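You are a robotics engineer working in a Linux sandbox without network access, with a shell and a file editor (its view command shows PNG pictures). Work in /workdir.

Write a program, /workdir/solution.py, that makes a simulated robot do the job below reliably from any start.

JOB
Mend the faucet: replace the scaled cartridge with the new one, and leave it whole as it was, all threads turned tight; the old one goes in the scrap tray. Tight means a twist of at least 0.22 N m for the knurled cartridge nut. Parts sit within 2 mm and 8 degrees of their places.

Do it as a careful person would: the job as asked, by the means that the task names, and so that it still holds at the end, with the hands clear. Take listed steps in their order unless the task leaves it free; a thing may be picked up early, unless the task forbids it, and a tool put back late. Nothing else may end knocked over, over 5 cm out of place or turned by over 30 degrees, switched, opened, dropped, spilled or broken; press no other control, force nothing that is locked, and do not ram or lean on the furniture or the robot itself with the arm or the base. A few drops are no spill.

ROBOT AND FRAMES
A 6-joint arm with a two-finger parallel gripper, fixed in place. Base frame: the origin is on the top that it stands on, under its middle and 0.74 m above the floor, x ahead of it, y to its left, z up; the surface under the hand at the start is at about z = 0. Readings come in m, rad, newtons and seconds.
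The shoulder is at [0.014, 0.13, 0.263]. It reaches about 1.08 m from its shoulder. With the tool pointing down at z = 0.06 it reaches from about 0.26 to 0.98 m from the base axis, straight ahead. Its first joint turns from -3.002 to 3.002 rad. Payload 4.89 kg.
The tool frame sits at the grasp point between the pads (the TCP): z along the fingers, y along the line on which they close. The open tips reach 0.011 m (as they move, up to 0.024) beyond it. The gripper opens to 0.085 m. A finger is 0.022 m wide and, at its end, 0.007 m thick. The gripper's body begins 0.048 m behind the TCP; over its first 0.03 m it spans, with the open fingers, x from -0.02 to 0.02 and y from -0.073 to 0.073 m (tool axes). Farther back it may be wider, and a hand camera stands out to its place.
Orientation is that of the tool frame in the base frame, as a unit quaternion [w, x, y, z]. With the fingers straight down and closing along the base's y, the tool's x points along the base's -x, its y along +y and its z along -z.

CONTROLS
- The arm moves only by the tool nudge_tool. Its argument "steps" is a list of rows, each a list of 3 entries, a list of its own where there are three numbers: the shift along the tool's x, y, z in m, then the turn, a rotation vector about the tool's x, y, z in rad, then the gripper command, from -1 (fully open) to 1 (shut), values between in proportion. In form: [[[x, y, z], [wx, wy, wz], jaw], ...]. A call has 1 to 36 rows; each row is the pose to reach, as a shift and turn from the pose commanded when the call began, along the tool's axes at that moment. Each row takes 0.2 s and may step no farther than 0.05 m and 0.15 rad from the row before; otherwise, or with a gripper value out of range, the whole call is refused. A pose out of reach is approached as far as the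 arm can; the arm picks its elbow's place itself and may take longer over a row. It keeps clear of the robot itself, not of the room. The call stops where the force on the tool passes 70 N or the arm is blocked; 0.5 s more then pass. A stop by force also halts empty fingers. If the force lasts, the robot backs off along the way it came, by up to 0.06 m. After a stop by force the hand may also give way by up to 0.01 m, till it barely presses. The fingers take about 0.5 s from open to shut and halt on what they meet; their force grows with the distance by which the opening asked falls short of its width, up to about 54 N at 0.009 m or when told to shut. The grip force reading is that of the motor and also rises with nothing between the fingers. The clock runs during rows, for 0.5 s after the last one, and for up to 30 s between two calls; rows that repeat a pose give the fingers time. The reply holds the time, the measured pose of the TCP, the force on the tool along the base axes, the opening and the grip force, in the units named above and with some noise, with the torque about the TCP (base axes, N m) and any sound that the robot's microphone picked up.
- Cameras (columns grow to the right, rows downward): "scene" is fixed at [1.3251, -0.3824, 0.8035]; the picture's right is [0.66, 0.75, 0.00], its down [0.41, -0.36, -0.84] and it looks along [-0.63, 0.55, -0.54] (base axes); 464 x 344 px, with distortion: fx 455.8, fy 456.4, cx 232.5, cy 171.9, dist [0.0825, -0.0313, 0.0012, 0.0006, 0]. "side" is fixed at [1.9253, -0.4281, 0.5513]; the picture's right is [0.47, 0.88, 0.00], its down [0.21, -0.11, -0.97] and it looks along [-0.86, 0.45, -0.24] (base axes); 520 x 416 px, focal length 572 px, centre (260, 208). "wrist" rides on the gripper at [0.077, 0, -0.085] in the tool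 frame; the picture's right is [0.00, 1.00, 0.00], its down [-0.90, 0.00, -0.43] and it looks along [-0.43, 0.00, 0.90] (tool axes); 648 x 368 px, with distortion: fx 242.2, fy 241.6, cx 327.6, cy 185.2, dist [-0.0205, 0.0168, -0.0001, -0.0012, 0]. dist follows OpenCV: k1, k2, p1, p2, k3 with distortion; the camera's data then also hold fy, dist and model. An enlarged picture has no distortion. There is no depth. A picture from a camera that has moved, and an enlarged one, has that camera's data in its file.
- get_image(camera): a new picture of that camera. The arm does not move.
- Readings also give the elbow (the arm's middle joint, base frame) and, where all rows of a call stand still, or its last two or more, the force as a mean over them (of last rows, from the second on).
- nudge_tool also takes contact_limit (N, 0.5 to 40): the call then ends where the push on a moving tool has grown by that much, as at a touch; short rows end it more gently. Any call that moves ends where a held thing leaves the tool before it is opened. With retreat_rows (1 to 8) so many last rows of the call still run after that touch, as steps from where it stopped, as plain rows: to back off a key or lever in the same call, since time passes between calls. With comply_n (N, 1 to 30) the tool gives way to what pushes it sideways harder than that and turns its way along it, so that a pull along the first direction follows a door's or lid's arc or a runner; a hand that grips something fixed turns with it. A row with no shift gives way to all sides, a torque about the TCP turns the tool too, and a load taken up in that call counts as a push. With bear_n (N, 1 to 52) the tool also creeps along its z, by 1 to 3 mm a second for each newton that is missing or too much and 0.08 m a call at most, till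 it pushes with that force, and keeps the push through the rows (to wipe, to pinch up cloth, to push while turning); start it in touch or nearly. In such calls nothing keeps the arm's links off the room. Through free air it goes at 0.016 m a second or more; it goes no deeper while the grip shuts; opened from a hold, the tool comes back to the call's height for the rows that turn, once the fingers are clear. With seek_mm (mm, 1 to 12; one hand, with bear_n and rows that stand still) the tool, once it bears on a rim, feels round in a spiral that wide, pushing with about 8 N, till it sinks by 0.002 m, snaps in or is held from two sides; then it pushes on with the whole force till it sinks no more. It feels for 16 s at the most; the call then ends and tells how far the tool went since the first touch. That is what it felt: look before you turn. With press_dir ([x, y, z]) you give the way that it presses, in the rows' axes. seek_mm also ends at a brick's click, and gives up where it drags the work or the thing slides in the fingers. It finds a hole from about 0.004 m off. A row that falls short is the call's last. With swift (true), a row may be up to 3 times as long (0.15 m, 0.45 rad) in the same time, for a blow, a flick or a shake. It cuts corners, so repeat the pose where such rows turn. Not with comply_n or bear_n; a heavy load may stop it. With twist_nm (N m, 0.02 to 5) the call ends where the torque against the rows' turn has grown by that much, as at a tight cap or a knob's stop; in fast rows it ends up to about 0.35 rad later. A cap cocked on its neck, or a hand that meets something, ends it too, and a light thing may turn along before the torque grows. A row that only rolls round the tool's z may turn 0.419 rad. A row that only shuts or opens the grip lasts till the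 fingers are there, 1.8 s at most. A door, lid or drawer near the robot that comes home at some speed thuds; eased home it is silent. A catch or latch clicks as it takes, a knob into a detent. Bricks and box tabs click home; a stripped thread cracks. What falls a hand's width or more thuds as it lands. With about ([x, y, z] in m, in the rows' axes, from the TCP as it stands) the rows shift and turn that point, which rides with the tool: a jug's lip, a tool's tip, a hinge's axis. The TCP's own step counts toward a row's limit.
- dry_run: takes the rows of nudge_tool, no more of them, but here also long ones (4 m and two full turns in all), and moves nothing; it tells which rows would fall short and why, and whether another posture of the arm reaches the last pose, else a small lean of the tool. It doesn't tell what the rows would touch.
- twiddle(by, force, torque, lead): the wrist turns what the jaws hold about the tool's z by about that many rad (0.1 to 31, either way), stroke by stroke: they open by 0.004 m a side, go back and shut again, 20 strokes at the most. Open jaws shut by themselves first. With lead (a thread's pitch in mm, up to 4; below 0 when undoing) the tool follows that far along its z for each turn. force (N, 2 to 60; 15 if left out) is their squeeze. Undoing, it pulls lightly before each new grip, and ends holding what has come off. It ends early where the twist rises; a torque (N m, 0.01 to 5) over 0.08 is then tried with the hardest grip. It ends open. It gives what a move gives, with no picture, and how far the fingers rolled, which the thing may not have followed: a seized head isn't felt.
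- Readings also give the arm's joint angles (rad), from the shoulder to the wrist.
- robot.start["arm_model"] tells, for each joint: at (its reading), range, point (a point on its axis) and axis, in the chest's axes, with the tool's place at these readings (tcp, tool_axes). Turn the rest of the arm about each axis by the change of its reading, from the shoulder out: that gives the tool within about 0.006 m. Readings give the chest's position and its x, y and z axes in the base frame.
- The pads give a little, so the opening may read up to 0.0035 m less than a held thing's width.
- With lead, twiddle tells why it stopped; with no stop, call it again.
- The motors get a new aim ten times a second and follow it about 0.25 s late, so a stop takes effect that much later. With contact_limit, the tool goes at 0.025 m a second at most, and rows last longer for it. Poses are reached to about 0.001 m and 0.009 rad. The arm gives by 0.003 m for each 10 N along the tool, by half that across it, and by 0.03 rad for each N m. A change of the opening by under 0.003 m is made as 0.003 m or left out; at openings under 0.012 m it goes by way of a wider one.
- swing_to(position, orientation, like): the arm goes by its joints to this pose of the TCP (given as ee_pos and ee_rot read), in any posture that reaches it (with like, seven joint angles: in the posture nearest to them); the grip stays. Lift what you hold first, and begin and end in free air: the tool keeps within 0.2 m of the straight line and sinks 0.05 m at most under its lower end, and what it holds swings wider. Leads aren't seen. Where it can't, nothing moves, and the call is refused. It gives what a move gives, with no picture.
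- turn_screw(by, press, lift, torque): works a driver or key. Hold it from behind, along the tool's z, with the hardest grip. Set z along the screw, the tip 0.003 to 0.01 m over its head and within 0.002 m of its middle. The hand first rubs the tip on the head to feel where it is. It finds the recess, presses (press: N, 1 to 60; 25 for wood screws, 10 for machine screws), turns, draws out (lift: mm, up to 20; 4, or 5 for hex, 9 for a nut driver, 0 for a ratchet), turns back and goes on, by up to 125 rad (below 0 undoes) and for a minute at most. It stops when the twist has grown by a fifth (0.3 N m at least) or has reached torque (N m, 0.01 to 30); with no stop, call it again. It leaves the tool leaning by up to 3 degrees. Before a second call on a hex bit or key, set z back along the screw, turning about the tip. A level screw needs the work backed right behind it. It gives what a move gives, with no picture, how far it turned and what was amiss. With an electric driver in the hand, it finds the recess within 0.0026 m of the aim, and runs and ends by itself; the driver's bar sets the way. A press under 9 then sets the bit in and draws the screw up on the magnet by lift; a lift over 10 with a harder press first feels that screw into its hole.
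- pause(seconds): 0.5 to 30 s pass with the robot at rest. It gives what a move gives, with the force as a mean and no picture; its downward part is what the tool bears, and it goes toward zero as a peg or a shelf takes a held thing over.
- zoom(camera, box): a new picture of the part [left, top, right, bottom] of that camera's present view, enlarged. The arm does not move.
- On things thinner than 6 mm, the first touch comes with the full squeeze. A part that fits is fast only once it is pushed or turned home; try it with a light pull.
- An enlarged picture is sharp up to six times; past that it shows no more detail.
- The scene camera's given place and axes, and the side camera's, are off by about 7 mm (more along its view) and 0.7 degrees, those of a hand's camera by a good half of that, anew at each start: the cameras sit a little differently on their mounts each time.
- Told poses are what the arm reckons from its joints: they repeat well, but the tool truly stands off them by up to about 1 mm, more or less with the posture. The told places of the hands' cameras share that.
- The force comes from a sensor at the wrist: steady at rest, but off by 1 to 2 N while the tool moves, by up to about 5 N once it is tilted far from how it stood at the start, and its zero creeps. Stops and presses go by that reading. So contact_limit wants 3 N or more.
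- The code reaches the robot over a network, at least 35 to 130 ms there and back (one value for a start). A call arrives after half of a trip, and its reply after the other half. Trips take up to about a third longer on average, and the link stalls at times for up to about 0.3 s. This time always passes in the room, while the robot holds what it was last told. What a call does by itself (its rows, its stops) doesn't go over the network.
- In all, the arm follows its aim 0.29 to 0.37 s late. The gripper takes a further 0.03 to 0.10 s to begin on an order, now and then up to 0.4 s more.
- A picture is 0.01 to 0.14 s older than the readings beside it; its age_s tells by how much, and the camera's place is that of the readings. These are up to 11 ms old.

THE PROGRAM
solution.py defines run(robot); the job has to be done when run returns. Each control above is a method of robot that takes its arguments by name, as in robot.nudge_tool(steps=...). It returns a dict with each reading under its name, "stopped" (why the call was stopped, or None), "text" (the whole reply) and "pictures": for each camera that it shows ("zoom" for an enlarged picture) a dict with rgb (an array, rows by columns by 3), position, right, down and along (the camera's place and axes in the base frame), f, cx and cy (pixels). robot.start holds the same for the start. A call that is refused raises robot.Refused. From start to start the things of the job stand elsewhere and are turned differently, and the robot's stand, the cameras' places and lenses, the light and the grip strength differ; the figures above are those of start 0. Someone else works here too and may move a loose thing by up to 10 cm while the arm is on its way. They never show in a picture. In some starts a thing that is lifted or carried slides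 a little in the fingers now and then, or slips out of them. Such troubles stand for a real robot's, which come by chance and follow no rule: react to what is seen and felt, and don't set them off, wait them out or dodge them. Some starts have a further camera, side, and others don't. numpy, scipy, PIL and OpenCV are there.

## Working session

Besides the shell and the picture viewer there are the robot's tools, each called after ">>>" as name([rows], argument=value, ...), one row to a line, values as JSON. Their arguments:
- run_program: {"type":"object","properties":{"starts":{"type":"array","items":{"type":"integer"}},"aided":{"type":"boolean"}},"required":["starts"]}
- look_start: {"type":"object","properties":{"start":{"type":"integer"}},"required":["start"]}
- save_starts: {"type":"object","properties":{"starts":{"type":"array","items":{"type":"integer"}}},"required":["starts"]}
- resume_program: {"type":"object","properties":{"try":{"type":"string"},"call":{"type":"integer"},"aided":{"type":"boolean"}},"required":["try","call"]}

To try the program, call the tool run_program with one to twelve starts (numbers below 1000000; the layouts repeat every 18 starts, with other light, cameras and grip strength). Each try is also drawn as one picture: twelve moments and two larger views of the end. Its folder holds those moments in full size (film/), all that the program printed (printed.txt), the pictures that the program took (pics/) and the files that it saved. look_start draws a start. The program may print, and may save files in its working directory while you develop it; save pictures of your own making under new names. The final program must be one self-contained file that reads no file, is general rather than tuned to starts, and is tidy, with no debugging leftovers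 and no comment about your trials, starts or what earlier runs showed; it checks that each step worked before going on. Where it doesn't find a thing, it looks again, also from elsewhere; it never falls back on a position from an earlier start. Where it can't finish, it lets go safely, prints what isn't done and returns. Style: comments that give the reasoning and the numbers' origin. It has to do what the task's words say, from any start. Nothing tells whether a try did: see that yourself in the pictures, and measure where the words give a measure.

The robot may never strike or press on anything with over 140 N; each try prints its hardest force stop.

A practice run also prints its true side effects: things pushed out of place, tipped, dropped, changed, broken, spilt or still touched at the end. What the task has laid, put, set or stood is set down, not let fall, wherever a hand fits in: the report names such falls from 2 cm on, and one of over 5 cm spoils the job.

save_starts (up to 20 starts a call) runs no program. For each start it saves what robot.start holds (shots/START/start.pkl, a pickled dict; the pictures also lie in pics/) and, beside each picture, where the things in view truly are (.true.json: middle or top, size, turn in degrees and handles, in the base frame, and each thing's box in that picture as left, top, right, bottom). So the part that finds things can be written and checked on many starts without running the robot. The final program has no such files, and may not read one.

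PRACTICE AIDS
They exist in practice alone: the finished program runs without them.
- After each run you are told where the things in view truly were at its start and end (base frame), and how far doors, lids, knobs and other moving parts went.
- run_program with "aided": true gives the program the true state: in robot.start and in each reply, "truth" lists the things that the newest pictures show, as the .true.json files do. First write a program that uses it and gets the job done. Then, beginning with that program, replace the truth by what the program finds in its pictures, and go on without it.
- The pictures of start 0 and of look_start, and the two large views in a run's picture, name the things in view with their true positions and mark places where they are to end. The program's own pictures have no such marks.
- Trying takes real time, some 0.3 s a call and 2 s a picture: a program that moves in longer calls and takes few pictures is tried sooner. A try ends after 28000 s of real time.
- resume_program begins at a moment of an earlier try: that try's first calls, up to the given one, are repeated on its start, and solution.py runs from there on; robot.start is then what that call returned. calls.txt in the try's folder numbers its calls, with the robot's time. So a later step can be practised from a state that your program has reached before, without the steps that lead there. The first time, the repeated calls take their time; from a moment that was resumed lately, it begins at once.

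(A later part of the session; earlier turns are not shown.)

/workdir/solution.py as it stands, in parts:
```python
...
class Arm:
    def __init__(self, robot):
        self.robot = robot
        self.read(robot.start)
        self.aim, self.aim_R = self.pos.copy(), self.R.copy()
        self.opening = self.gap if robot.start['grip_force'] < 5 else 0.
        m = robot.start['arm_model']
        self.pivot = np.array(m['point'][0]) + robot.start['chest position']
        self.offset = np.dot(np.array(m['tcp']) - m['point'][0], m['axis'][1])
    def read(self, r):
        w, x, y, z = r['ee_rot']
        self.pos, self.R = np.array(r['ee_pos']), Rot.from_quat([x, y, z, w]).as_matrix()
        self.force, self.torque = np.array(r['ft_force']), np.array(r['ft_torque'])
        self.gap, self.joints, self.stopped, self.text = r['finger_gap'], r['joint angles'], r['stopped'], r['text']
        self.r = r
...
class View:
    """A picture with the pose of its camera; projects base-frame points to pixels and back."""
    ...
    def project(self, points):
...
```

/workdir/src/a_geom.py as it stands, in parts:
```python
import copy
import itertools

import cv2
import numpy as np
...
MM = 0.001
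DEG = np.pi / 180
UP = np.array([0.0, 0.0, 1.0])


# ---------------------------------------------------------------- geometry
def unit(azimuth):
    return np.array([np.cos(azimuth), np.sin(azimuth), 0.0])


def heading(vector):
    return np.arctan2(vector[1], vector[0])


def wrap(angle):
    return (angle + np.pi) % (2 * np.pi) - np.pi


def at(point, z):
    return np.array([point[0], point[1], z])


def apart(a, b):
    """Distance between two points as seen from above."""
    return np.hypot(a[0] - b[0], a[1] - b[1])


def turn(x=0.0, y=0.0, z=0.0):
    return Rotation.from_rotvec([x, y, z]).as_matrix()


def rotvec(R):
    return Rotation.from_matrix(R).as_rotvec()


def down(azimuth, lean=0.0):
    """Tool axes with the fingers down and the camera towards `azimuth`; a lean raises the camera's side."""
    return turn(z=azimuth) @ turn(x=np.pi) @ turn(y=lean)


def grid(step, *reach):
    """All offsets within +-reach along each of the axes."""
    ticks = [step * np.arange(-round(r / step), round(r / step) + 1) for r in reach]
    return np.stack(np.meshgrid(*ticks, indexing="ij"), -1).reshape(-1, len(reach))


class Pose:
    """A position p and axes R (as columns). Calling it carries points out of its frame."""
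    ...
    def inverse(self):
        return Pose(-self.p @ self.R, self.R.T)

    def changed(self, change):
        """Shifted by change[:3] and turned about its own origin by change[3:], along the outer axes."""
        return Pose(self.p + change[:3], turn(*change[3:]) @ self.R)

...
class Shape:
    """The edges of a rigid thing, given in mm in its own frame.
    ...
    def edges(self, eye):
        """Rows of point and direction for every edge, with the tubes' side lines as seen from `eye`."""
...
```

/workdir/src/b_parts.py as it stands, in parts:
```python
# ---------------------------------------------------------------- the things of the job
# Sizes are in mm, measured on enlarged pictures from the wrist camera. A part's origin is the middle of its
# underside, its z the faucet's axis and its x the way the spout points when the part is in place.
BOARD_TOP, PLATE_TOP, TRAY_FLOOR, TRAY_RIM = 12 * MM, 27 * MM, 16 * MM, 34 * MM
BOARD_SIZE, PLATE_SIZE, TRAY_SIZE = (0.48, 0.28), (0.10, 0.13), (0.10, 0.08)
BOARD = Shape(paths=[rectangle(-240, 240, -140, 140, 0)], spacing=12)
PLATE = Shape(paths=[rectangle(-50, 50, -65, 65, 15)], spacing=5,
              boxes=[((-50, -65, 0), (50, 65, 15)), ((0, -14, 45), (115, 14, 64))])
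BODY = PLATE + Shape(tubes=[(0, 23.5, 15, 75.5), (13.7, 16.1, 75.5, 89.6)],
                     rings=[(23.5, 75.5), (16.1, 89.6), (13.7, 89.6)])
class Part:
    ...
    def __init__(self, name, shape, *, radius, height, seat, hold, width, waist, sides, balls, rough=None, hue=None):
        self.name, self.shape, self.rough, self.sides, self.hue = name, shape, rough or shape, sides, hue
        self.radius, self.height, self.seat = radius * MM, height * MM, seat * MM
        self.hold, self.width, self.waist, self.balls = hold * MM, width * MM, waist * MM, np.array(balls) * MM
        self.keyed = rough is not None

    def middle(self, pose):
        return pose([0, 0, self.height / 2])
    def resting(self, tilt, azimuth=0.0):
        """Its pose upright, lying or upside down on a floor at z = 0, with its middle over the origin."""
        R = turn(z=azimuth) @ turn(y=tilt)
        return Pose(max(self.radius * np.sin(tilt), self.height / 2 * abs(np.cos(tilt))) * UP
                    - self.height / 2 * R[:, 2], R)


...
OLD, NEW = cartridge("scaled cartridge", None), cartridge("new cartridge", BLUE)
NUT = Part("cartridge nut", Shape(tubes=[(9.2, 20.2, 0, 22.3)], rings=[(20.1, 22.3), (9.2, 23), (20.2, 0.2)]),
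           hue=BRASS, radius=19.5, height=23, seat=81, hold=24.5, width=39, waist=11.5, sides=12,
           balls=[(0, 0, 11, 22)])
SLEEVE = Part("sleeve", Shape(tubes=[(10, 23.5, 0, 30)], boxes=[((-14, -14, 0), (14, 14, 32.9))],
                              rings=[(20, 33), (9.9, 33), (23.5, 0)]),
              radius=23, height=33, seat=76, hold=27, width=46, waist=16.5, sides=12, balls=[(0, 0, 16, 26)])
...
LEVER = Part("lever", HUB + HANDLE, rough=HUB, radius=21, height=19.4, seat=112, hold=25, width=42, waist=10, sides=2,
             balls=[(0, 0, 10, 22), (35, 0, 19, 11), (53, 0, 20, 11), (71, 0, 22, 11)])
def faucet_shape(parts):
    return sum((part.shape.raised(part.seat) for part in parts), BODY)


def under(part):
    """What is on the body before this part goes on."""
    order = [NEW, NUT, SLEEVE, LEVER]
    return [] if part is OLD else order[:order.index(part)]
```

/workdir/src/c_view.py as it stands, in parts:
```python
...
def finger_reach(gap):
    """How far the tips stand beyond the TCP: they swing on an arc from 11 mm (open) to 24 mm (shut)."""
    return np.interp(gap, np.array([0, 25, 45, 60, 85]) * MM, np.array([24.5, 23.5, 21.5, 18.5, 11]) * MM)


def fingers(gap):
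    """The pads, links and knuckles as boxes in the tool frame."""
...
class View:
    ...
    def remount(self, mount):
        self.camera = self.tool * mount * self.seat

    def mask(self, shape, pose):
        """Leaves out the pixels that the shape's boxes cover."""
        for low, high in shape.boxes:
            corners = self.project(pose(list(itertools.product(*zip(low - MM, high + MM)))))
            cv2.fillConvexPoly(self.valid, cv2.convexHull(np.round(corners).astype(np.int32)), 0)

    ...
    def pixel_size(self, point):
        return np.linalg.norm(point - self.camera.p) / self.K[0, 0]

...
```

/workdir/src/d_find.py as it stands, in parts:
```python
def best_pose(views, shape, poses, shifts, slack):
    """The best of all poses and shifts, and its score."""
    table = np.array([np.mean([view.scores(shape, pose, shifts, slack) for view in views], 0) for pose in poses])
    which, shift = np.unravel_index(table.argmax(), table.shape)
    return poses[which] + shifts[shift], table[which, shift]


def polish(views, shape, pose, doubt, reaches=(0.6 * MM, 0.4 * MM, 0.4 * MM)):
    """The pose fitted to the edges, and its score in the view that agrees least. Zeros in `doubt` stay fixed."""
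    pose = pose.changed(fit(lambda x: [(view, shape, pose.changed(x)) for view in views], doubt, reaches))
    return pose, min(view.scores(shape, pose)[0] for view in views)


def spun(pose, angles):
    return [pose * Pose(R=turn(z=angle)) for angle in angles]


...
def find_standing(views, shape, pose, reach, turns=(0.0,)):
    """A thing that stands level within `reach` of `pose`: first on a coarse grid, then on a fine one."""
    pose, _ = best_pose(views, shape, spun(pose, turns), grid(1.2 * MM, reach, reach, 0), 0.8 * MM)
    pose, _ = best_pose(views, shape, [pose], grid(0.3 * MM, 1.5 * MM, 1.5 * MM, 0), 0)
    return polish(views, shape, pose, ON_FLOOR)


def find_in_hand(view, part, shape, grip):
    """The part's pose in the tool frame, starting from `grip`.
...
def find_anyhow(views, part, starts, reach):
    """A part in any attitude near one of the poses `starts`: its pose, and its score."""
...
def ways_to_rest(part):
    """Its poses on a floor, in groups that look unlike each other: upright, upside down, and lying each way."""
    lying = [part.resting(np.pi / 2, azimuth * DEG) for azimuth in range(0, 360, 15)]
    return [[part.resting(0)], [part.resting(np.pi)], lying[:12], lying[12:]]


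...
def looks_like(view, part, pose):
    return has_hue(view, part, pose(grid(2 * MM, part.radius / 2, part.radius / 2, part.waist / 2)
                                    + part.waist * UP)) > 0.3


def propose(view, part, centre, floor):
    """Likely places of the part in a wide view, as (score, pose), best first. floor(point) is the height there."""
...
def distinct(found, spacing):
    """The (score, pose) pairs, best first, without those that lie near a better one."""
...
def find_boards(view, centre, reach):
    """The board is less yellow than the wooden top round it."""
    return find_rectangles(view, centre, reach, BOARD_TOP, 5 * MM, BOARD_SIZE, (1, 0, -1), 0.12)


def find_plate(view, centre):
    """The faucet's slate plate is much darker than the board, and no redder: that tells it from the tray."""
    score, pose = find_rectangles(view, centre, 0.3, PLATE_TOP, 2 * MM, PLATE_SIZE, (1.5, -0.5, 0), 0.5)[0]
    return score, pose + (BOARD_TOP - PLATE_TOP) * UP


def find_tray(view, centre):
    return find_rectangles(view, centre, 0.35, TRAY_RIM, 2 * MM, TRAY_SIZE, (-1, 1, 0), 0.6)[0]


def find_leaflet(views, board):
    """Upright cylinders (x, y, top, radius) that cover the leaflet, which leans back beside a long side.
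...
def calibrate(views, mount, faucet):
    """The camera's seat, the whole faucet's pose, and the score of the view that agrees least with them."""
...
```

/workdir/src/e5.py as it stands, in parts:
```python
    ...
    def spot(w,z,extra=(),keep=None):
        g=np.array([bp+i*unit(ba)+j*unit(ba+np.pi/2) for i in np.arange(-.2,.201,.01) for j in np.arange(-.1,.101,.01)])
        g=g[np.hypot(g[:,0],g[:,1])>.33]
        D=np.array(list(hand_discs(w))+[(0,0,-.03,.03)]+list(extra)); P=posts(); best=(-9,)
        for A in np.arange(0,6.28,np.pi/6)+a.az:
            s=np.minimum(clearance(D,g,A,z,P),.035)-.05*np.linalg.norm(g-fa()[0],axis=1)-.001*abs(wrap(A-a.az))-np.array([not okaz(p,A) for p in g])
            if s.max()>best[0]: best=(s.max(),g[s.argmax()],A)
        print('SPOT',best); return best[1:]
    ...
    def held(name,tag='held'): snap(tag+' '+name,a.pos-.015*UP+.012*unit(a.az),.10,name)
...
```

```bash
cd /workdir; cat > src/e_arm.py <<'E'


# ---------------------------------------------------------------- the arm

CARRY = 0.20        # TCP height at which every held part clears the faucet by about 3 cm
CLEAR = 0.31        # TCP height at which the fingertips clear the leaflet
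WRIST_RANGE = 2.9   # the last joint ends at 3.05 rad
FULL_OPENING = 0.085


class Setback(Exception):
    """A step went wrong in a way that looking again may put right."""


class Slipped(Setback):
    """The held part has left the fingers."""


def between(start, end, step):
    """Rows along the straight way from one pose to another. A row may turn 0.15 rad at most."""
    swing = rotvec(end.R @ start.R.T)
    count = int(max(1, np.ceil(np.linalg.norm(end.p - start.p) / step), np.ceil(np.linalg.norm(swing) / 0.14)))
    return [start.changed(np.hstack([end.p - start.p, swing]) * k / count) for k in range(1, count + 1)]


class Arm:
    """Moves to poses in the base frame. `tool` is the measured pose, `aim` the commanded one."""

    def __init__(self, robot):
        self.robot, self.sounds = robot, ""
        self.read(robot.start)
        self.aim, self.opening = self.tool, self.gap
        model = robot.start["arm_model"]
        self.pivot = np.add(model["point"][0], robot.start["chest position"])
        self.offset = np.dot(np.subtract(model["tcp"], model["point"][0]), model["axis"][1])
        picture = robot.start["pictures"]["wrist"]
        self.lens = View(picture, self.tool.inverse() * View(picture).camera)
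        self.mount = Pose()

    def read(self, reply):
        self.tool = Pose(reply["ee_pos"], Rotation.from_quat(np.roll(reply["ee_rot"], -1)).as_matrix())
        self.force, self.torque = np.array(reply["ft_force"]), np.array(reply["ft_torque"])
        self.gap, self.wrist, self.stopped = reply["finger_gap"], reply["joint angles"][-1], reply["stopped"]
        self.sounds += "".join(line for line in reply["text"].splitlines() if "heard" in line)

    def posture(self, tool):
        """The last joint's angle and the places of the three wrist joints for a pose of the tool.

        By the arm model the last two axes meet 0.242 m behind the TCP. From there one link goes 0.1 m back
        within the arm's plane, and the next one 0.127 m across it.
        """
        hub = tool([0, 0, -0.242])
        bearing = heading(hub - self.pivot) - np.arcsin(min(1.0, self.offset / apart(hub, self.pivot)))
        across = unit(bearing + np.pi / 2)
        back = np.cross(across, tool.R[:, 2])
        back /= np.linalg.norm(back)
        angle = np.arctan2(-back @ tool.R[:, 1], back @ tool.R[:, 0])
        return angle, np.array([hub, hub + 0.1 * back, hub + 0.1 * back - 0.127 * across])

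    def reaches(self, tool):
        """Within the stated reach (0.26 to 0.98 m) with a margin, and without the wrist passing its stop."""
        angle, level = (self.posture(pose)[0] for pose in (tool, Pose(tool.p, down(tool.azimuth))))
        return 0.29 < np.hypot(*tool.p[:2]) < 0.93 and max(abs(angle), abs(level), abs(angle - level)) < WRIST_RANGE

    def balls(self, tool, opening):
        """Spheres (x, y, z, radius) round the fingers, the gripper's body, the camera and the wrist."""
        y, tip = opening / 2 / MM, finger_reach(opening) / MM
        finger = [(6, y + 3.5, tip - 6, 6), (-6, y + 3.5, tip - 6, 6), (0, y + 5, tip - 19, 11),
                  (0, y + 12, tip - 36, 14), (0, y + 18, tip - 55, 20), (0, 52, -64, 24)]
        hand = [(x, side * y, z, radius) for x, y, z, radius in finger for side in (1, -1)]
        hand += [(0, 0, -85, 40), (80, 0, -97, 29), (-45, 0, -100, 22), (0, 0, -140, 45), (0, 0, -190, 45)]
        wrist = np.column_stack([self.posture(tool)[1], np.full(3, 0.065)])
        return np.vstack([placed(np.array(hand) * MM, tool), wrist])

    def over(self, point, z, azimuth, back=0.0, aside=0.0):
        """A pose for a look at the point: drawn back from the camera's side, and as near as the arm allows."""
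        place = at(point - back * unit(azimuth) + aside * unit(azimuth + np.pi / 2), 0)
        tool = Pose(at(np.clip(np.linalg.norm(place), 0.3, 0.9) * unit(heading(place)), z), down(azimuth))
        angle = self.posture(tool)[0]
        return tool * Pose(R=turn(z=np.clip(angle, -WRIST_RANGE, WRIST_RANGE) - angle))

    def azimuth_for(self, point, angle):
        """The tool's azimuth over a point with the last joint at this angle."""
        return self.posture(Pose(point, down(0)))[0] - angle

    def rows(self, poses, loaded=False, **limits):
        """Runs through the poses; gives False if one of the limits ended the move."""
        for first in range(0, len(poses), 36):
            start, batch = self.aim, poses[first:first + 36]
            jaw = float(np.clip(1 - 2 * self.opening / FULL_OPENING, -1, 1))
            steps = [[step.p.tolist(), rotvec(step.R).tolist(), jaw] for step in (start.inverse() * p for p in batch)]
            self.read(self.robot.nudge_tool(steps=steps, **limits))
            self.aim, way = batch[-1], batch[-1].p - start.p
            if self.stopped:
                # After a touch the robot keeps its aim on the row's line; after other stops it takes the measured pose.
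                on_line = "line" in self.stopped and way @ way > 1e-8
                self.aim = start + way * ((self.tool.p - start.p) @ way) / (way @ way) if on_line else self.tool
                if "left the tool" in self.stopped:
                    raise Slipped("the part slipped out of the fingers")
                if not limits:
                    raise Setback(f"the arm was stopped ({self.stopped})")
                return False
            if not loaded:
                # Rows are relative, so the aim is slowly drawn to the readings lest errors add up.
                error = np.hstack([self.tool.p - self.aim.p, rotvec(self.tool.R @ self.aim.R.T)])
                self.aim = self.aim.changed(error * (0.3 if np.linalg.norm(error[:3]) < 2.5 * MM else 1))
        return True

    def move(self, goal, step=0.045, **limits):
        return self.rows(between(self.aim, goal, step), **limits)

    def lift(self, height, step=0.045, **limits):
        """Up or down while in touch with something."""
        return self.move(self.aim + height * UP, step, loaded=True, **limits)

    def lower(self, z, limit):
        """Down to a height at 20 mm/s; gives False if something was touched on the way."""
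        return self.move(Pose(at(self.aim.p, z), self.aim.R), 4 * MM, contact_limit=limit)

    def roll(self, angle, step=0.4, **limits):
        """Turns the last joint to an angle; a rising angle turns a nut clockwise."""
        by = angle - self.wrist
        count = int(abs(by) / step) + 1
        return self.rows([self.aim * Pose(R=turn(z=by * k / count)) for k in range(1, count + 1)], True, **limits)

    def grip(self, opening):
        self.opening = opening
        self.rows([self.aim], loaded=True)

    def rise(self, z=CARRY):
        if self.aim.p[2] < z - 2 * MM:
            self.move(Pose(at(self.aim.p, z), self.aim.R))

    def travel(self, goal):
        """Straight up, across with the fingers down and the wrist turning away from its stop, then straight down."""
        start = self.aim
        near = apart(start.p, goal.p) < 0.015 and np.linalg.norm(rotvec(goal.R @ start.R.T)) < 0.3
        height = max(start.p[2], goal.p[2], 0 if near else CARRY)
        poses = between(start, Pose(at(start.p, height), start.R), 0.045)
        if not near:
            first, last = (Pose(at(pose.p, height), down(pose.azimuth)) for pose in (start, goal))
            poses += between(poses[-1], first, 0.045)
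            spin = (self.posture(first)[0] - self.posture(last)[0]
                    + wrap(self.azimuth_for(last.p, 0) - self.azimuth_for(first.p, 0)))
            count = int(apart(first.p, last.p) / 0.045) + 1
            under_way = np.clip(spin, -0.135 * count, 0.135 * count)
            poses += [first.changed(np.hstack([last.p - first.p, under_way * UP]) * k / count)
                      for k in range(1, count + 1)]
            count = int(abs(spin - under_way) / 0.4) + 1
            poses += [poses[-1] * Pose(R=turn(z=(under_way - spin) * k / count)) for k in range(1, count + 1)]
        poses += between(poses[-1], Pose(at(goal.p, height), goal.R), 0.045)
        # Below the carrying height, something may have been put in the way.
        poses += between(poses[-1], Pose(at(goal.p, min(height, max(goal.p[2], CARRY))), goal.R), 0.045)
        self.rows(poses)
        if goal.p[2] < self.aim.p[2] - 2 * MM and not self.lower(goal.p[2], 6):
            raise Setback("the hand touched something on its way down")

    def look(self):
        view = View(self.robot.get_image(camera="wrist")["pictures"]["wrist"], self.lens.seat, self.mount)
        view.mask(fingers(self.gap), view.tool)
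        return view

    def zoom(self, point, size):
        """An enlarged picture that is `size` high at the point."""
        self.lens.tool = self.tool
        self.lens.remount(self.mount)
        frame = np.array(self.lens.valid.shape[::-1])
        half = frame / 2 * np.clip(size / self.lens.pixel_size(point) / frame[1], 1 / 6, 1)
        middle = np.clip(self.lens.project(point), half, frame - half)
        box = [int(edge) for edge in (*(middle - half), *(middle + half))]
        view = View(self.robot.zoom(camera="wrist", box=box)["pictures"]["zoom"], self.lens.seat, self.mount)
        view.blockers.append((fingers(self.gap), view.tool))
        return view
E
cat > src/f_bench.py <<'E'


# ---------------------------------------------------------------- the bench

def covers(pose, size, point, margin=0.0):
    """Whether the point lies over a rectangle, at least `margin` inside it."""
    return bool((np.abs(pose.inverse()(point)[:2]) < np.divide(size, 2) - margin).all())


def line_of_sight(point, eye):
    """Spheres along the way from just over a point to the camera."""
    return np.column_stack([np.linspace(point, eye, 12)[1:], np.full(11, 0.015)])


class Bench:
    """Where things were last seen. `places` holds the loose parts whose place is known."""

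    def __init__(self, board, faucet, tray, leaflet):
        self.board, self.faucet, self.tray, self.leaflet, self.places = board, faucet, tray, leaflet, {}

    def floor(self, point):
        levels = ((self.faucet, PLATE_SIZE, PLATE_TOP), (self.tray, TRAY_SIZE, TRAY_FLOOR),
                  (self.board, BOARD_SIZE, BOARD_TOP))
        return next((z for pose, size, z in levels if covers(pose, size, point)), 0.0)

    def floors(self, point):
        """The heights of all floors within 2 cm of the point."""
        return sorted({self.floor(point + offset) for offset in grid(0.02, 0.02, 0.02, 0)})

    def seat(self, part):
        return self.faucet + part.seat * UP

    def posts(self, but):
        """Upright cylinders (x, y, top, radius) that cover the robot's foot and everything but one part."""
        faucet = [(0, 0, 0.14, 0.025)] + [(x, 0, 0.075, 0.017) for x in np.arange(0.03, 0.11, 0.018)]
        faucet += [(x, y, 0.015, 0.014) for x in np.linspace(-0.04, 0.04, 5) for y in np.linspace(-0.055, 0.055, 6)]
        rim = [(x, y, 0, 0.004) for x, y in grid(0.01, 0.05, 0.04) if abs(x) > 0.045 or abs(y) > 0.035]
        posts = [placed(np.array(faucet), self.faucet), placed(np.array(rim), self.tray), [(0, 0, 0.14, 0.2)]]
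        for part, pose in self.places.items():
            if part is not but:
                balls = placed(part.balls, pose)
                posts.append(balls + np.outer(balls[:, 3], [0, 0, 1, 0]))
        return np.vstack(posts + [np.reshape(self.leaflet, (-1, 4))])

    def gauge(self, part, floor):
        """A function that gives the least distance of spheres from all but this part and what it stands on.

        As the posts go down to the floor, spheres that are clear of them can also come down from above.
        """
        posts = self.posts(part)
        posts = posts[posts[:, 2] > floor + MM]

        def room(balls):
            beside = np.linalg.norm(balls[:, None, :2] - posts[:, :2], axis=2) - posts[:, 3]
            above = balls[:, 2:3] - posts[:, 2]
            distance = np.hypot(np.maximum(beside, 0), np.maximum(above, 0)) + np.minimum(np.maximum(beside, above), 0)
            # The fingers and the part (the small spheres) are meant to come down to the floor.
            bulky = balls[balls[:, 3] > 0.027]
            return min((distance - balls[:, 3:]).min(), np.min(bulky[:, 2] - bulky[:, 3] - floor, initial=1))
        return room
E
cat >> src/a_geom.py <<'E'


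def placed(balls, pose):
    """Rows of (x, y, z, radius) carried out of the pose's frame."""
    return np.column_stack([pose(balls[:, :3]), balls[:, 3]])
E
cat > src/g_job.py <<'E'


# ---------------------------------------------------------------- seeing with the arm

SEEN = 0.55     # edge score from which a shape counts as seen: right shapes reach 0.6 to 0.9, wrong ones about 0.4


class Lookout:
    """Moves the camera and keeps the bench up to date."""

    def __init__(self, arm):
        self.arm, self.bench = arm, None

    def overviews(self, centre, azimuth):
        """The camera looks past the fingers, so two opposite views are needed to cover the board."""
        views = []
        for side in sorted((azimuth, azimuth + np.pi), key=lambda a: abs(wrap(a - self.arm.aim.azimuth))):
            self.arm.travel(self.arm.over(centre, 0.36, side, back=-0.03))
            views.append(self.arm.look())
        return views

    def board_guesses(self):
        """Likely places of the board in the fixed camera's picture, then places all round the arm."""
        view = View(self.arm.robot.get_image(camera="scene")["pictures"]["scene"])
        yield from [pose for _, pose in find_boards(view, (0.3, 0), 1.0) if 0.25 < np.hypot(*pose.p[:2]) < 0.95][:3]
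        for bearing in np.array([0, 40, -40, 80, -80]) * DEG:
            yield Pose(0.55 * unit(bearing), turn(z=bearing))

    def faucet_in(self, views, centre):
        """The faucet's rough pose, if both views show its plate at one place."""
        (score, pose), (other_score, other) = (find_plate(view, centre) for view in views)
        if min(score, other_score) > 0.5 and apart(pose.p, other.p) < 0.035:
            return pose + (other.p - pose.p) / 2
        return None

    def survey(self):
        """Finds the board and what is on it, and how the wrist camera truly sits."""
        arm = self.arm
        for guess in self.board_guesses():
            wide = self.overviews(guess.p, guess.azimuth + np.pi / 2)
            faucet = self.faucet_in(wide, guess.p)
            if faucet:
                break
        else:
            raise Setback("the faucet is nowhere in sight")
        close = []
        for angle, z, back in ((-1.6, 0.22, 0.07), (-0.8, 0.2, 0), (1.6, 0.22, 0.07), (2.4, 0.2, 0)):
            arm.travel(arm.over(faucet.p, z, arm.azimuth_for(faucet.p, angle), back))
            close.append(arm.zoom(at(faucet.p, 0.14), 0.09))
        mount, faucet, score = calibrate(wide + close, arm.mount, faucet)
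        if score < 0.42:
            raise Setback("the views of the faucet don't agree")
        arm.mount = mount
        _, board = max((find_boards(view, faucet.p, 0.5)[0] for view in wide), key=first)
        board, _ = polish(wide, BOARD, board, ON_FLOOR, (8 * MM, 5 * MM, 3 * MM))
        score, tray = max((find_tray(view, board.p) for view in wide), key=first)
        if score < 0.45:
            raise Setback("the scrap tray isn't in sight")
        self.bench = Bench(board, faucet, tray, find_leaflet(wide, board))
        self.bench.places[NEW] = self.pick_out(NEW, wide, board.p) or self.search(NEW)

    def refresh(self, centre, azimuth):
        """Overviews, from which the faucet and the tray are found anew in case they have been moved."""
        bench, views = self.bench, self.overviews(centre, azimuth)
        faucet = self.faucet_in(views, bench.board.p)
        if faucet and apart(faucet.p, bench.faucet.p) > 4 * MM:
            bench.faucet = min(spun(faucet, (0, np.pi)), key=lambda p: abs(wrap(p.azimuth - bench.faucet.azimuth)))
        score, tray = max((find_tray(view, bench.board.p) for view in views), key=first)
        if score > 0.5:
            bench.tray = tray
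        return views

    def search(self, part):
        """A loose part's pose. Looks over the board from several sides, then beyond its edges."""
        board, near = self.bench.board, self.arm.tool.p
        for x, y, degrees in ((0, 0, 90), (0, 0, 0), (0.25, 0, 45), (-0.25, 0, 135), (0, 0.15, 20), (0, -0.15, 160)):
            centre = board([x, y, 0])
            pose = self.pick_out(part, self.refresh(centre, board.azimuth + degrees * DEG), near)
            if pose:
                return pose
        raise Setback(f"the {part.name} is nowhere in sight")

    def pick_out(self, part, views, near):
        """Examines the likeliest places in wide views. Places far off, or where something else stands, come last."""
        bench, found = self.bench, []
        room = bench.gauge(part, 0)
        for view in views:
            for score, pose in propose(view, part, bench.board.p, bench.floor):
                middle = part.middle(pose)
                crowding = min(0, room(np.vstack([[(*middle, part.radius)], line_of_sight(middle, view.camera.p)])))
                found.append((score + 10 * crowding - 0.5 * apart(middle, near), pose))
        poses = (self.examine(part, part.middle(pose)) for _, pose in distinct(found, 25 * MM)[:4])
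        return next(filter(None, poses), None)

    def examine(self, part, point):
        """The part's pose in whatever attitude, from a slanting and a plumb view; None if it isn't at the point."""
        arm, room = self.arm, self.bench.gauge(part, 0)
        azimuth = max(arm.aim.azimuth + np.arange(12) * np.pi / 6,
                      key=lambda a: min(0.02, room(line_of_sight(point, at(point + 0.18 * unit(a), 0.4)))))
        views = []
        for back in (-0.10, 0.077):
            arm.travel(arm.over(point, CLEAR, azimuth, back))
            views.append(arm.zoom(point, 0.15 if part is LEVER else 0.11))
        floors = self.bench.floors(point)
        pose, score = max((find_anyhow(views, part, [pose + at(point, z) for pose in group for z in floors], 0.02)
                           for group in ways_to_rest(part)), key=second)
        floor = min(floors, key=lambda z: abs(z - pose.p[2]))
        if pose.tilt < 12 * DEG and abs(pose.p[2] - floor) < 4 * MM:
            level = Pose(at(pose.p, floor), turn(z=pose.azimuth))
            pose, score = max((find_standing(views, part.shape, way, 3 * MM, np.arange(-8, 9, 2) * DEG)
                               for way in spun(level, np.arange(4 if part.keyed else 1) * np.pi / 2)), key=second)
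        return pose if score > SEEN - 0.05 and looks_like(views[1], part, pose) else None

    def confirm(self, part, pose):
        """A standing part's exact pose from where the hand is; None if it isn't within 5 mm of `pose`."""
        view = self.arm.zoom(part.middle(pose), 0.085)
        pose, score = find_standing([view], part.shape, pose, 5 * MM, np.arange(-6, 7, 2) * DEG * part.keyed)
        return pose if score > SEEN else None

    def sight_faucet(self, azimuth, back=0.0, aside=0.0):
        """A close view of the faucet, whose pose is brought up to date by its plate."""
        arm, bench = self.arm, self.bench
        for attempt in range(3):
            if attempt:
                self.refresh(bench.board.p, bench.board.azimuth + attempt * np.pi / 2)
            arm.travel(arm.over(bench.faucet.p, CARRY, azimuth, back, aside))
            view = arm.zoom(at(bench.faucet.p, 0.085), 0.11)
            pose, score = find_standing([view], FOOT, bench.faucet, 6 * MM, np.array([-2, 0, 2]) * DEG)
            if score > 0.45:
                bench.faucet = pose
                return view
        raise Setback("the faucet isn't where it was")

    def on_faucet(self, part, azimuth):
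        """The part's pose if it is on the faucet, in its seat or stuck above it; else None."""
        view, bench = self.sight_faucet(azimuth), self.bench
        bare = faucet_shape(under(part))
        view.blockers.append((bare, bench.faucet))
        heights = np.outer(np.arange(-1, 26, 0.5) * MM, UP)
        pose, _ = best_pose([view], part.shape, [bench.seat(part)], heights, 0.5 * MM)
        pose, score = polish([view], part.shape, pose, (0.3 * MM, 0.3 * MM, 2 * MM, 2 * DEG, 2 * DEG, 5 * DEG))
        view.blockers.pop()
        return pose if score > 0.45 else None

    def in_hand(self, part, grip):
        """The held part's pose in the tool frame; None if it can't be made out."""
        view = self.arm.zoom(self.arm.tool(part.middle(grip)), 0.065 if part is NEW else 0.09)
        grip, score = find_in_hand(view, part, part.shape, grip)
        return grip if score > 0.45 else None

    def sight_tray(self, azimuth):
        """Brings the tray's pose up to date from nearby."""
        arm, bench = self.arm, self.bench
        arm.travel(arm.over(bench.tray.p, 0.26, azimuth, back=0.06))
        score, tray = find_tray(arm.look(), bench.tray.p)
        if score > 0.5:
            bench.tray = tray
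        else:
            self.refresh(bench.board.p, azimuth + np.pi / 2)


# ---------------------------------------------------------------- handling

def upright_grips(part):
    """The part's poses in the tool frame for a grip from above."""
    return [Pose(part.hold * UP, down(2 * np.pi * k / part.sides)).inverse() for k in range(part.sides)]


def side_grip(part, azimuth, lean, tilts):
    """The part's pose in the tool frame for a pinch across its axis, by a tool that leans so when it is upright.

    The tips pass the waist by 10 mm, or by less where their corners would else come within 2 mm of the
    floor at one of the `tilts`.
    """
    R, depth = down(azimuth, lean), 10 * MM
    for tilt in tilts:
        rest = part.resting(tilt)
        x, _, z = (rest.R @ R)[2]
        if z > -np.cos(52 * DEG):
            return None
        depth = min(depth, (rest(part.waist * UP)[2] - 2 * MM - 11 * MM * abs(x)) / -z)
    return Pose(part.waist * UP - (finger_reach(2 * part.radius) - depth) * R[:, 2], R).inverse()


class Job:
    """The steps of the job. `held` is the part in the fingers and `grip` its pose in the tool frame."""

    def __init__(self, robot):
        self.arm = Arm(robot)
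        self.lookout = Lookout(self.arm)
        self.held, self.grip = None, None

    @property
    def bench(self):
        return self.lookout.bench

    def merit(self, room, part, pose, grips):
        """The room round the part and the hand, up to 3 cm, less a little for turning the wrist."""
        tools = [pose * grip.inverse() for grip in grips]
        if not all(self.arm.reaches(tool) for tool in tools):
            return -1.0
        balls = [self.arm.balls(tool, part.opening) for tool in tools]
        return (min(room(np.vstack(balls + [placed(part.balls, pose)])), 0.03)
                - 0.0005 * abs(self.arm.posture(tools[0])[0] - self.arm.wrist))

    def free_place(self, part, rest, grips):
        """A place on the board for the part in the attitude `rest`, near the faucet and with room for these grips."""
        bench = self.bench
        room = bench.gauge(part, BOARD_TOP)
        spots = [spot for spot in bench.board(grid(0.02, 0.2, 0.1, 0))
                 if bench.floors(spot) == [BOARD_TOP] and np.hypot(*spot[:2]) > 0.33]
        poses = [Pose(spot, turn(z=azimuth)) * rest for spot in spots for azimuth in np.arange(12) * np.pi / 6]
        poses = [pose for pose in poses if covers(bench.board, BOARD_SIZE, pose(part.balls[-1, :3]), 0.02)]
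        return max(poses, key=lambda pose: self.merit(room, part, pose, grips) - 0.04 * apart(pose.p, bench.faucet.p))

    def close_on(self, part, pose, grip, widths):
        """Comes down round the part with the fingers open and grips it."""
        arm = self.arm
        arm.travel(pose * grip.inverse())
        arm.grip(0)
        if not widths[0] - 3 * MM < arm.gap < widths[1] + 2 * MM:
            raise Setback(f"the fingers didn't close on the {part.name}")
        self.held, self.grip = part, grip

    def release(self):
        if self.held:
            self.held, part = None, self.held
            self.arm.grip(part.opening)

    def set_down(self, pose):
        """Lowers the held part until it touches. It may have slid in the fingers, so the height is loose."""
        arm, part, tool = self.arm, self.held, pose * self.grip.inverse()
        arm.travel(tool + 0.025 * UP)
        if arm.lower(tool.p[2] - 0.018, 3):
            raise Setback(f"nothing took the {part.name}'s weight")
        self.release()
        arm.rise(tool.p[2] + 0.055)

    def stand(self, pose):
        """Sets the held part down upright and sees that it stands there."""
        part = self.held
        self.set_down(pose)
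        seen = self.lookout.confirm(part, pose) or self.lookout.examine(part, part.middle(pose))
        if not seen:
            raise Setback(f"the {part.name} isn't where it was put")
        self.bench.places[part] = seen

    def park(self):
        self.stand(self.free_place(self.held, Pose(), [self.grip]))

    def tip(self, part):
        """Stands a lying part up with a leaning hand. Where that has no room, or a quarter turn isn't enough,
        it first lays the part flat at a free place."""
        arm, bench, seen = self.arm, self.bench, self.bench.places.pop(part)
        room = bench.gauge(part, bench.floor(part.middle(seen)))
        waist = seen(part.waist * UP)
        azimuths = np.arange(12) * np.pi / 6 if seen.tilt > 165 * DEG else [heading(seen.R[:, 2])]
        frames = [turn(z=azimuth) @ turn(y=seen.tilt) for azimuth in azimuths]
        poses = [Pose(waist - part.waist * R[:, 2], R) for R in frames]
        plans = []
        for goal, bonus in ((0, 0.03), (np.pi / 2, 0)):
            for azimuth, lean in itertools.product((0, np.pi), np.arange(-150, 151, 5) * DEG):
                grip = side_grip(part, azimuth, lean, (seen.tilt, goal))
                if grip and (part.resting(goal) * grip.inverse()).R[2, 0] > -np.sin(42 * DEG):
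                    for pose in poses:
                        tool = pose * grip.inverse()
                        merit = min(room(arm.balls(tool, part.span)), 0.02) if arm.reaches(tool) else -1
                        plans.append((merit + bonus * (merit > 6 * MM) + 0.002 * -tool.R[2, 2], goal, pose, grip))
        _, goal, pose, grip = max((plan for plan in plans if plan[1] or plan[0] > 0.03), key=first)
        arm.opening = part.span
        self.close_on(part, pose, grip, (2 * part.radius, 2 * part.radius + 3 * MM))
        next_grips = [side_grip(part, np.pi, -40 * DEG, (goal, 0))] if goal else []
        place = self.free_place(part, part.resting(goal), [grip] + next_grips)
        self.set_down(place)
        bench.places[part] = self.lookout.examine(part, part.middle(place)) or self.lookout.search(part)

    def pick(self, part):
        """Grips a standing part from a side that also suits its seat."""
        arm, bench, pose = self.arm, self.bench, self.bench.places.pop(part)
        room = bench.gauge(part, pose.p[2])
        grip = max(upright_grips(part), key=lambda grip: self.merit(room, part, pose, [grip])
                   - 0.1 * (not arm.reaches(bench.seat(part) * grip.inverse())))
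        arm.opening = part.opening
        arm.travel(pose * grip.inverse() + 0.05 * UP)
        seen = self.lookout.confirm(part, pose)
        if not seen:
            raise Setback(f"the {part.name} isn't where it was")
        self.close_on(part, seen, grip, (part.width, part.width))

    def unscrew(self):
        """Full sweeps of the wrist, following the 1.5 mm pitch, until a light pull meets no thread."""
        arm = self.arm
        for _ in range(8):
            arm.grip(NUT.opening)
            arm.roll(WRIST_RANGE)
            zero = arm.force[2]
            arm.grip(0)
            arm.lift(1 * MM)
            arm.roll(-WRIST_RANGE)
            arm.lift(3 * MM)
            if arm.force[2] > zero - 3 and arm.lift(12 * MM, 2 * MM, contact_limit=8):
                return
            arm.lift(-3 * MM)
        self.release()
        raise Setback("the nut doesn't come off")

    def take_off(self, part, pose, grip):
        arm = self.arm
        self.close_on(part, pose, grip, (part.width, part.width))
        if part is NUT:
            self.unscrew()
        else:
            # Slowly, so that the part pops off before the faucet would lift.
            arm.lift(12 * MM, 3 * MM)

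    def seat_grip(self, part):
        """The grip on a seated part that needs the least turn of the wrist; the nut is taken near the wrist's stop."""
        arm, seat = self.arm, self.bench.seat(part)
        angle = WRIST_RANGE if part is NUT else arm.wrist
        return min((grip for grip in upright_grips(part) if arm.reaches(seat * grip.inverse())),
                   key=lambda grip: abs(arm.posture(seat * grip.inverse())[0] - angle))

    def take(self, part):
        """Ends with the part upright in the fingers, wherever it was."""
        arm, bench = self.arm, self.bench
        if self.held is part:
            return
        if part not in bench.places:
            grip, arm.opening = self.seat_grip(part), part.opening
            pose = self.lookout.on_faucet(part, (bench.seat(part) * grip.inverse()).azimuth)
            if pose:
                self.take_off(part, Pose(at(bench.faucet.p, pose.p[2]), bench.faucet.R), grip)
                return
            bench.places[part] = self.lookout.search(part)
        for _ in range(4):
            if bench.places[part].tilt < 12 * DEG:
                self.pick(part)
                return
            self.tip(part)
        raise Setback(f"the {part.name} won't stand")

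    def remove(self, part):
        self.take(part)
        self.park()

    def scrap(self):
        self.take(OLD)
        bench = self.bench
        self.lookout.sight_tray(self.arm.aim.azimuth)
        room = bench.gauge(OLD, TRAY_RIM)
        poses = spun(Pose(at(bench.tray.p, TRAY_FLOOR), bench.tray.R), np.arange(12) * np.pi / 6)
        self.stand(max(poses, key=lambda pose: self.merit(room, OLD, pose, [self.grip])))

    def offer(self, part):
        """Brings the part down on its seat, making up for any slide in the fingers, and gives the tool's pose there."""
        arm, bench, lookout = self.arm, self.bench, self.lookout
        for _ in range(4):
            self.take(part)
            # A nut has no front, and its first stroke begins at the wrist's far end.
            spins = [0] if part is not NUT else np.arange(24) * np.pi / 12
            seat = min(spun(bench.seat(part), spins), key=lambda p: abs(arm.posture(p * self.grip.inverse())[0] + 2.2))
            spin = seat.azimuth - bench.faucet.azimuth
            # From here the faucet shows beside the held part.
            view = lookout.sight_faucet((seat * self.grip.inverse()).azimuth, back=0.03, aside=0.045)
            bench.faucet, _ = polish([view], faucet_shape(under(part)), bench.faucet, ON_FLOOR)
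            grip = lookout.in_hand(part, self.grip)
            tool = grip and spun(bench.seat(part), [spin])[0] * grip.inverse()
            # A part that has slid far up would let the fingertips land first.
            if grip and arm.reaches(tool) and grip.p[2] > part.hold - 5 * MM and grip.tilt > 172 * DEG:
                break
            self.park()
        else:
            raise Setback(f"the {part.name} doesn't stay straight in the fingers")
        self.grip, arm.sounds = grip, ""
        arm.travel(Pose(at(tool.p, CARRY), tool.R))
        bottom, play = tool.p[2] - 5 * MM, 6 * MM
        arm.lower(bottom, 5)
        if arm.tool.p[2] > tool.p[2] + play:
            arm.lower(bottom, 12)
        if arm.tool.p[2] > tool.p[2] + play:
            arm.rows([arm.aim] * 2, bear_n=10, seek_mm=3)
            arm.aim = arm.tool
            arm.lower(bottom, 5)
        if arm.tool.p[2] > tool.p[2] + play:
            raise Setback(f"the {part.name} catches on the way in")

    def press(self, most):
        """Pushes down until the part snaps in. The arm gives 3 mm for 10 N, so each step adds about 6 N."""
        for _ in range(most // 4):
            if "snap" in self.arm.sounds or self.arm.force[2] > most:
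                break
            self.arm.lift(-2 * MM)
        return "snap" in self.arm.sounds

    def push_home(self, part):
        """The pads slide from about 25 N on; what needs more is pressed with the fingertips."""
        arm = self.arm
        home = self.press(20)
        self.release()
        if not home:
            top = self.bench.seat(part)(part.height * UP)
            above = Pose(top + (finger_reach(0.022) + 0.02) * UP, down(arm.aim.azimuth))
            arm.travel(above)
            arm.grip(0.022)
            arm.lower(above.p[2] - 0.025, 5)
            self.press(50)

    def tighten(self):
        """Screws the nut down, each stroke with a fresh, centred grip and a light push along the thread."""
        arm, turned = self.arm, 0.0
        height = arm.tool.p[2] - self.grip.p[2] + NUT.hold
        self.release()
        arm.travel(Pose(at(self.bench.faucet.p, height), down(arm.aim.azimuth)))
        for _ in range(8):
            arm.grip(NUT.opening)
            arm.roll(-2.15)
            zero = arm.torque[2]
            arm.grip(0)
            arm.lift((-1 if turned else -2) * MM)
            # One call per stroke, in slow rows: the stop then comes before the faucet itself would turn (1 N m).
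            free = arm.roll(2.1, 0.12, twist_nm=0.25)
            turned += arm.wrist + 2.15
            if not free:
                break
        # The goal is well over the 0.22 N m asked for, as the reading is noisy by 0.05 N m.
        while not free and arm.torque[2] - zero < 0.38 and arm.wrist < WRIST_RANGE - 0.05:
            arm.roll(arm.wrist + 0.04, 0.02)
        tight = arm.torque[2] - zero >= 0.38
        arm.grip(NUT.opening)
        # The thread takes three turns; a nut that is fast much sooner is cocked.
        if not tight or turned < 3 * np.pi:
            raise Setback("the nut didn't run down tight")

    def fit(self, part):
        arm, bench = self.arm, self.bench
        self.offer(part)
        if part is NUT:
            self.tighten()
        elif part is NEW:
            self.release()
        else:
            self.push_home(part)
        for swing in (0, np.pi / 2, np.pi):
            pose = self.lookout.on_faucet(part, arm.aim.azimuth + swing)
            if pose and np.linalg.norm(pose.p - bench.seat(part).p) < 1.5 * MM:
                return
        raise Setback(f"the {part.name} isn't seated")

    def check_scrap(self):
        """Sees that the old cartridge is in the tray, and puts it there if it isn't."""
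        bench, lookout = self.bench, self.lookout
        lookout.sight_tray(self.arm.aim.azimuth)
        last = bench.places.pop(OLD, bench.tray)
        bench.places[OLD] = lookout.examine(OLD, OLD.middle(last)) or lookout.search(OLD)
        if not covers(bench.tray, TRAY_SIZE, OLD.middle(bench.places[OLD]), 0.01):
            self.scrap()

    def recover(self):
        """Frees the hand after a setback; a part that is still held is put on the board."""
        arm = self.arm
        if self.held and arm.gap < self.held.width - 4 * MM:
            self.held = None
        if not self.held:
            arm.grip(min(arm.gap + 0.012, FULL_OPENING))
        arm.rise()
        if self.held:
            self.park()

    def persist(self, step, attempts=6):
        for attempt in range(attempts):
            try:
                if attempt:
                    self.recover()
                step()
                return True
            except Setback as setback:
                print(f"Setback: {setback}")
                if isinstance(setback, Slipped):
                    self.held = None
        return False


def run(robot):
    job = Job(robot)
    steps = [("find the faucet, the tray and the new cartridge", job.lookout.survey),
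             ("take the lever off", lambda: job.remove(LEVER)),
             ("take the sleeve off", lambda: job.remove(SLEEVE)),
             ("unscrew the nut", lambda: job.remove(NUT)),
             ("put the scaled cartridge in the scrap tray", job.scrap),
             ("put the new cartridge in", lambda: job.fit(NEW)),
             ("screw the nut tight", lambda: job.fit(NUT)),
             ("put the sleeve back", lambda: job.fit(SLEEVE)),
             ("put the lever back", lambda: job.fit(LEVER)),
             ("check the scrap tray", job.check_scrap)]
    while steps and job.persist(steps[0][1]):
        steps.pop(0)
    job.persist(job.recover)
    job.arm.rise(CLEAR)
    print("Not done: " + "; ".join(name for name, _ in steps) if steps else "The faucet is mended.")
E
python - <<'E'
import re
p='/workdir/src/b_parts.py'; s=open(p).read()
s=s.replace("BODY = PLATE +","FOOT = PLATE + Shape(boxes=[((-22, -22, 15), (22, 22, 110))])\nBODY = PLATE +")
s=s.replace("        self.keyed = rough is not None\n","        self.keyed = rough is not None\n        self.opening = self.span = 2 * self.radius + 14 * MM\n")
open(p,'w').write(s)
p='/workdir/src/a_geom.py'; s=open(p).read()
s=s.replace("import itertools\n","import itertools\nfrom operator import itemgetter\n").replace("UP = np.array([0.0, 0.0, 1.0])\n","UP = np.array([0.0, 0.0, 1.0])\nfirst, second = itemgetter(0), itemgetter(1)\n")
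open(p,'w').write(s)
p='/workdir/src/e_arm.py'; s=open(p).read()
s=s.replace("for first in range(0, len(poses), 36)","for index in range(0, len(poses), 36)").replace("poses[first:first + 36]","poses[index:index + 36]")
s=s.replace("first, last = (Pose","here, there = (Pose").replace("poses[-1], first, 0.045","poses[-1], here, 0.045").replace("(first)","(here)").replace("(last)","(there)").replace("last.p","there.p").replace("first.p","here.p").replace("first.changed","here.changed")
open(p,'w').write(s)
E
cat > src/z_dev.py <<'E'


# ======== development hooks
import pickle, time, traceback
DEV = dict(n=0, truth={}, log=open('log.txt', 'w'), t=0, save=True, fault=None)
def L(*a): print(f"[{DEV['t']:.0f}]", *a, file=DEV['log'], flush=True)
def f1(v, k=1000, n=1): return '(' + ' '.join(f'{x*k:.{n}f}' for x in v) + ')'
def fp(p): return 'None' if p is None else f'{f1(p.p)} az={p.azimuth/DEG:.1f} tilt={p.tilt/DEG:.1f}'
NAMES = {LEVER: 'mixer faucet lever', SLEEVE: 'faucet sleeve', NUT: 'knurled cartridge nut', OLD: 'scaled cartridge', NEW: 'new cartridge'}
def tp(part):
    t = DEV['truth'].get(NAMES[part])
    if not t: return None, 'no truth'
    a = np.radians(t['yaw'] - 90); c = np.array(t['centre'])
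    if t['tilt'] > 8: return None, f"TRUE mid={f1(c)} yaw={t['yaw']} tilt={t['tilt']}"
    off = .0285 * unit(a) if part is LEVER else .0015 * unit(a + np.pi / 2) if part in (OLD, NEW) else 0 * c
    return Pose(c - off - UP * t['size'][2] / 2, turn(z=a)), f"truetilt={t['tilt']}"
def err(part, pose):
    q, s = tp(part)
    if pose is None: return f'None TRUE {fp(q)} {s}'
    if q is None: return f'{fp(pose)} mid={f1(part.middle(pose))} {s}'
    return f'{fp(pose)} ERR {f1(pose.p-q.p)} {wrap(pose.azimuth-q.azimuth)/DEG:.1f} {s}'
class Spy:
    def __init__(s, r): s.r, s.start, s.Refused = r, r.start, r.Refused
    def __getattr__(s, name):
        def call(**k):
            r = getattr(s.r, name)(**k); DEV['t'] = r.get('time_s', DEV['t'])
            if r.get('pictures') and name != 'nudge_tool':
                t = r.get('truth') or []
                DEV['truth'] = {x['name']: x for x in (t['things'] if isinstance(t, dict) else t)}
                DEV['pic'] = list(r['pictures'].values())[0]
            DEV['last'] = r
            return r
        return call
def hook(cls, name, after=None, before=None):
    f = getattr(cls, name) if cls else globals()[name]
    def g(*a, **k):
        if before: before(*a, **k)
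        try: r = f(*a, **k)
        except Setback as e:
            if not getattr(e, 'told', 0): L('!! SETBACK in', name, e); e.told = 1
            raise
        if after: after(r, *a, **k)
        return r
    setattr(cls, name, g) if cls else globals().__setitem__(name, g)
def _read(r, a, reply):
    if not hasattr(a, 'aim'): return
    ex = [l[:150] for l in reply['text'].split('\n') if not l.startswith(('time_s','ee_','ft_','finger_gap','grip_force','joint angles','elbow','chest','joints allow','mean force'))]
    ex = ['TOUCH' if 'changed by as much' in l else l for l in ex]
    L(f"    p={f1(a.tool.p)} az={a.tool.azimuth/DEG:.0f} ln={180-a.tool.tilt/DEG:.0f} q7={a.wrist:.2f} F={f1(a.force,1)} T={f1(a.torque,1,2)} gap={a.gap*1e3:.1f}", *ex)
hook(Arm, 'read', _read)
def _view(v, a, *x):
    DEV['n'] += 1; L('  pic', DEV['n'])
    if DEV['save']:
        pickle.dump(dict(pic=DEV['pic'], seat=(a.lens.seat.p, a.lens.seat.R), mount=(a.mount.p, a.mount.R), gap=a.gap, truth=DEV['truth']), open(f"v{DEV['n']:03d}.pkl", 'wb'))
hook(Arm, 'look', _view); hook(Arm, 'zoom', _view)
hook(None, 'find_standing', lambda r, views, shape, pose, reach, *a: DEV.get('quiet') or L(f'  standing {r[1]:.2f} moved {f1(r[0].p-pose.p)} {wrap(r[0].azimuth-pose.azimuth)/DEG:.1f}'))
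hook(None, 'polish', lambda r, views, shape, pose, *a: DEV.update(pol=(r, pose)))
hook(None, 'find_anyhow', lambda r, views, part, *a: L(f'  anyhow {r[1]:.2f} {fp(r[0])}'))
hook(None, 'find_tray', lambda r, *a: L(f'  tray {r[0]:.2f} {fp(r[1])}', DEV['truth'].get('mixer scrap', {}).get('top')))
hook(None, 'find_plate', lambda r, *a: L(f'  plate {r[0]:.2f} {fp(r[1])}'))
hook(None, 'propose', lambda r, v, part, *a: L('  propose', part.name, [f'{s:.2f}{f1(part.middle(p)[:2],n=0)}' for s, p in r[:6]]))
hook(None, 'calibrate', lambda r, *a: (DEV.update(quiet=0), L(f'CAL {r[2]:.2f} mount {f1(r[0].p)} faucet {fp(r[1])}')), lambda *a: DEV.update(quiet=1))
def _hand(r, view, part, shape, grip):
    L(f'HAND {part.name} {r[1]:.2f} slide {f1(r[0].p-grip.p)} rot {f1(rotvec(r[0].R@grip.R.T),1/DEG)}', err(part, view.tool * r[0]).split('tilt=', 1)[1])
    L(f"  faucet polish {DEV['pol'][0][1]:.2f} moved {f1(DEV['pol'][0][0].p-DEV['pol'][1].p)}")
hook(None, 'find_in_hand', _hand)
hook(Lookout, 'examine', lambda r, s, part, p: L('EXAMINE', part.name, f1(p), '->', err(part, r)))
hook(Lookout, 'confirm', lambda r, s, part, p: L('CONFIRM', part.name, err(part, r)))
hook(Lookout, 'on_faucet', lambda r, s, part, az: L('ONFAUCET', part.name, f"{DEV['pol'][0][1]:.2f} off seat {f1(DEV['pol'][0][0].p-s.bench.seat(part).p)}", err(part, r)))
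hook(Job, 'free_place', lambda r, s, part, rest, grips: L('PLACE', part.name, fp(r), f'{s.merit(s.bench.gauge(part,BOARD_TOP),part,r,grips)*1e3:.0f}'))
for _n in ('remove', 'scrap', 'fit', 'tip', 'pick', 'take_off', 'park', 'tighten', 'push_home', 'check_scrap', 'recover'):
    hook(Job, _n, None, lambda s, *a, _n=_n: L('==', _n, *[x.name for x in a if isinstance(x, Part)]))
hook(Lookout, 'search', None, lambda s, p: L('== search', p.name))
_run = run
def run(robot):
    try: _run(Spy(robot))
    except Exception: L(traceback.format_exc()); print(traceback.format_exc()[-600:])
E
cat > build.sh <<'E'
#!/bin/bash
# build.sh [extra dev files...]
cd /workdir; cat src/[a-g]_*.py "$@" > solution.py; python -m py_compile solution.py && wc -l solution.py
E
chmod +x build.sh; ./build.sh src/z_dev.py; python -m pyflakes solution.py 2>&1 | head
```

```text
1420 solution.py
python3.13: No module named pyflakes
```

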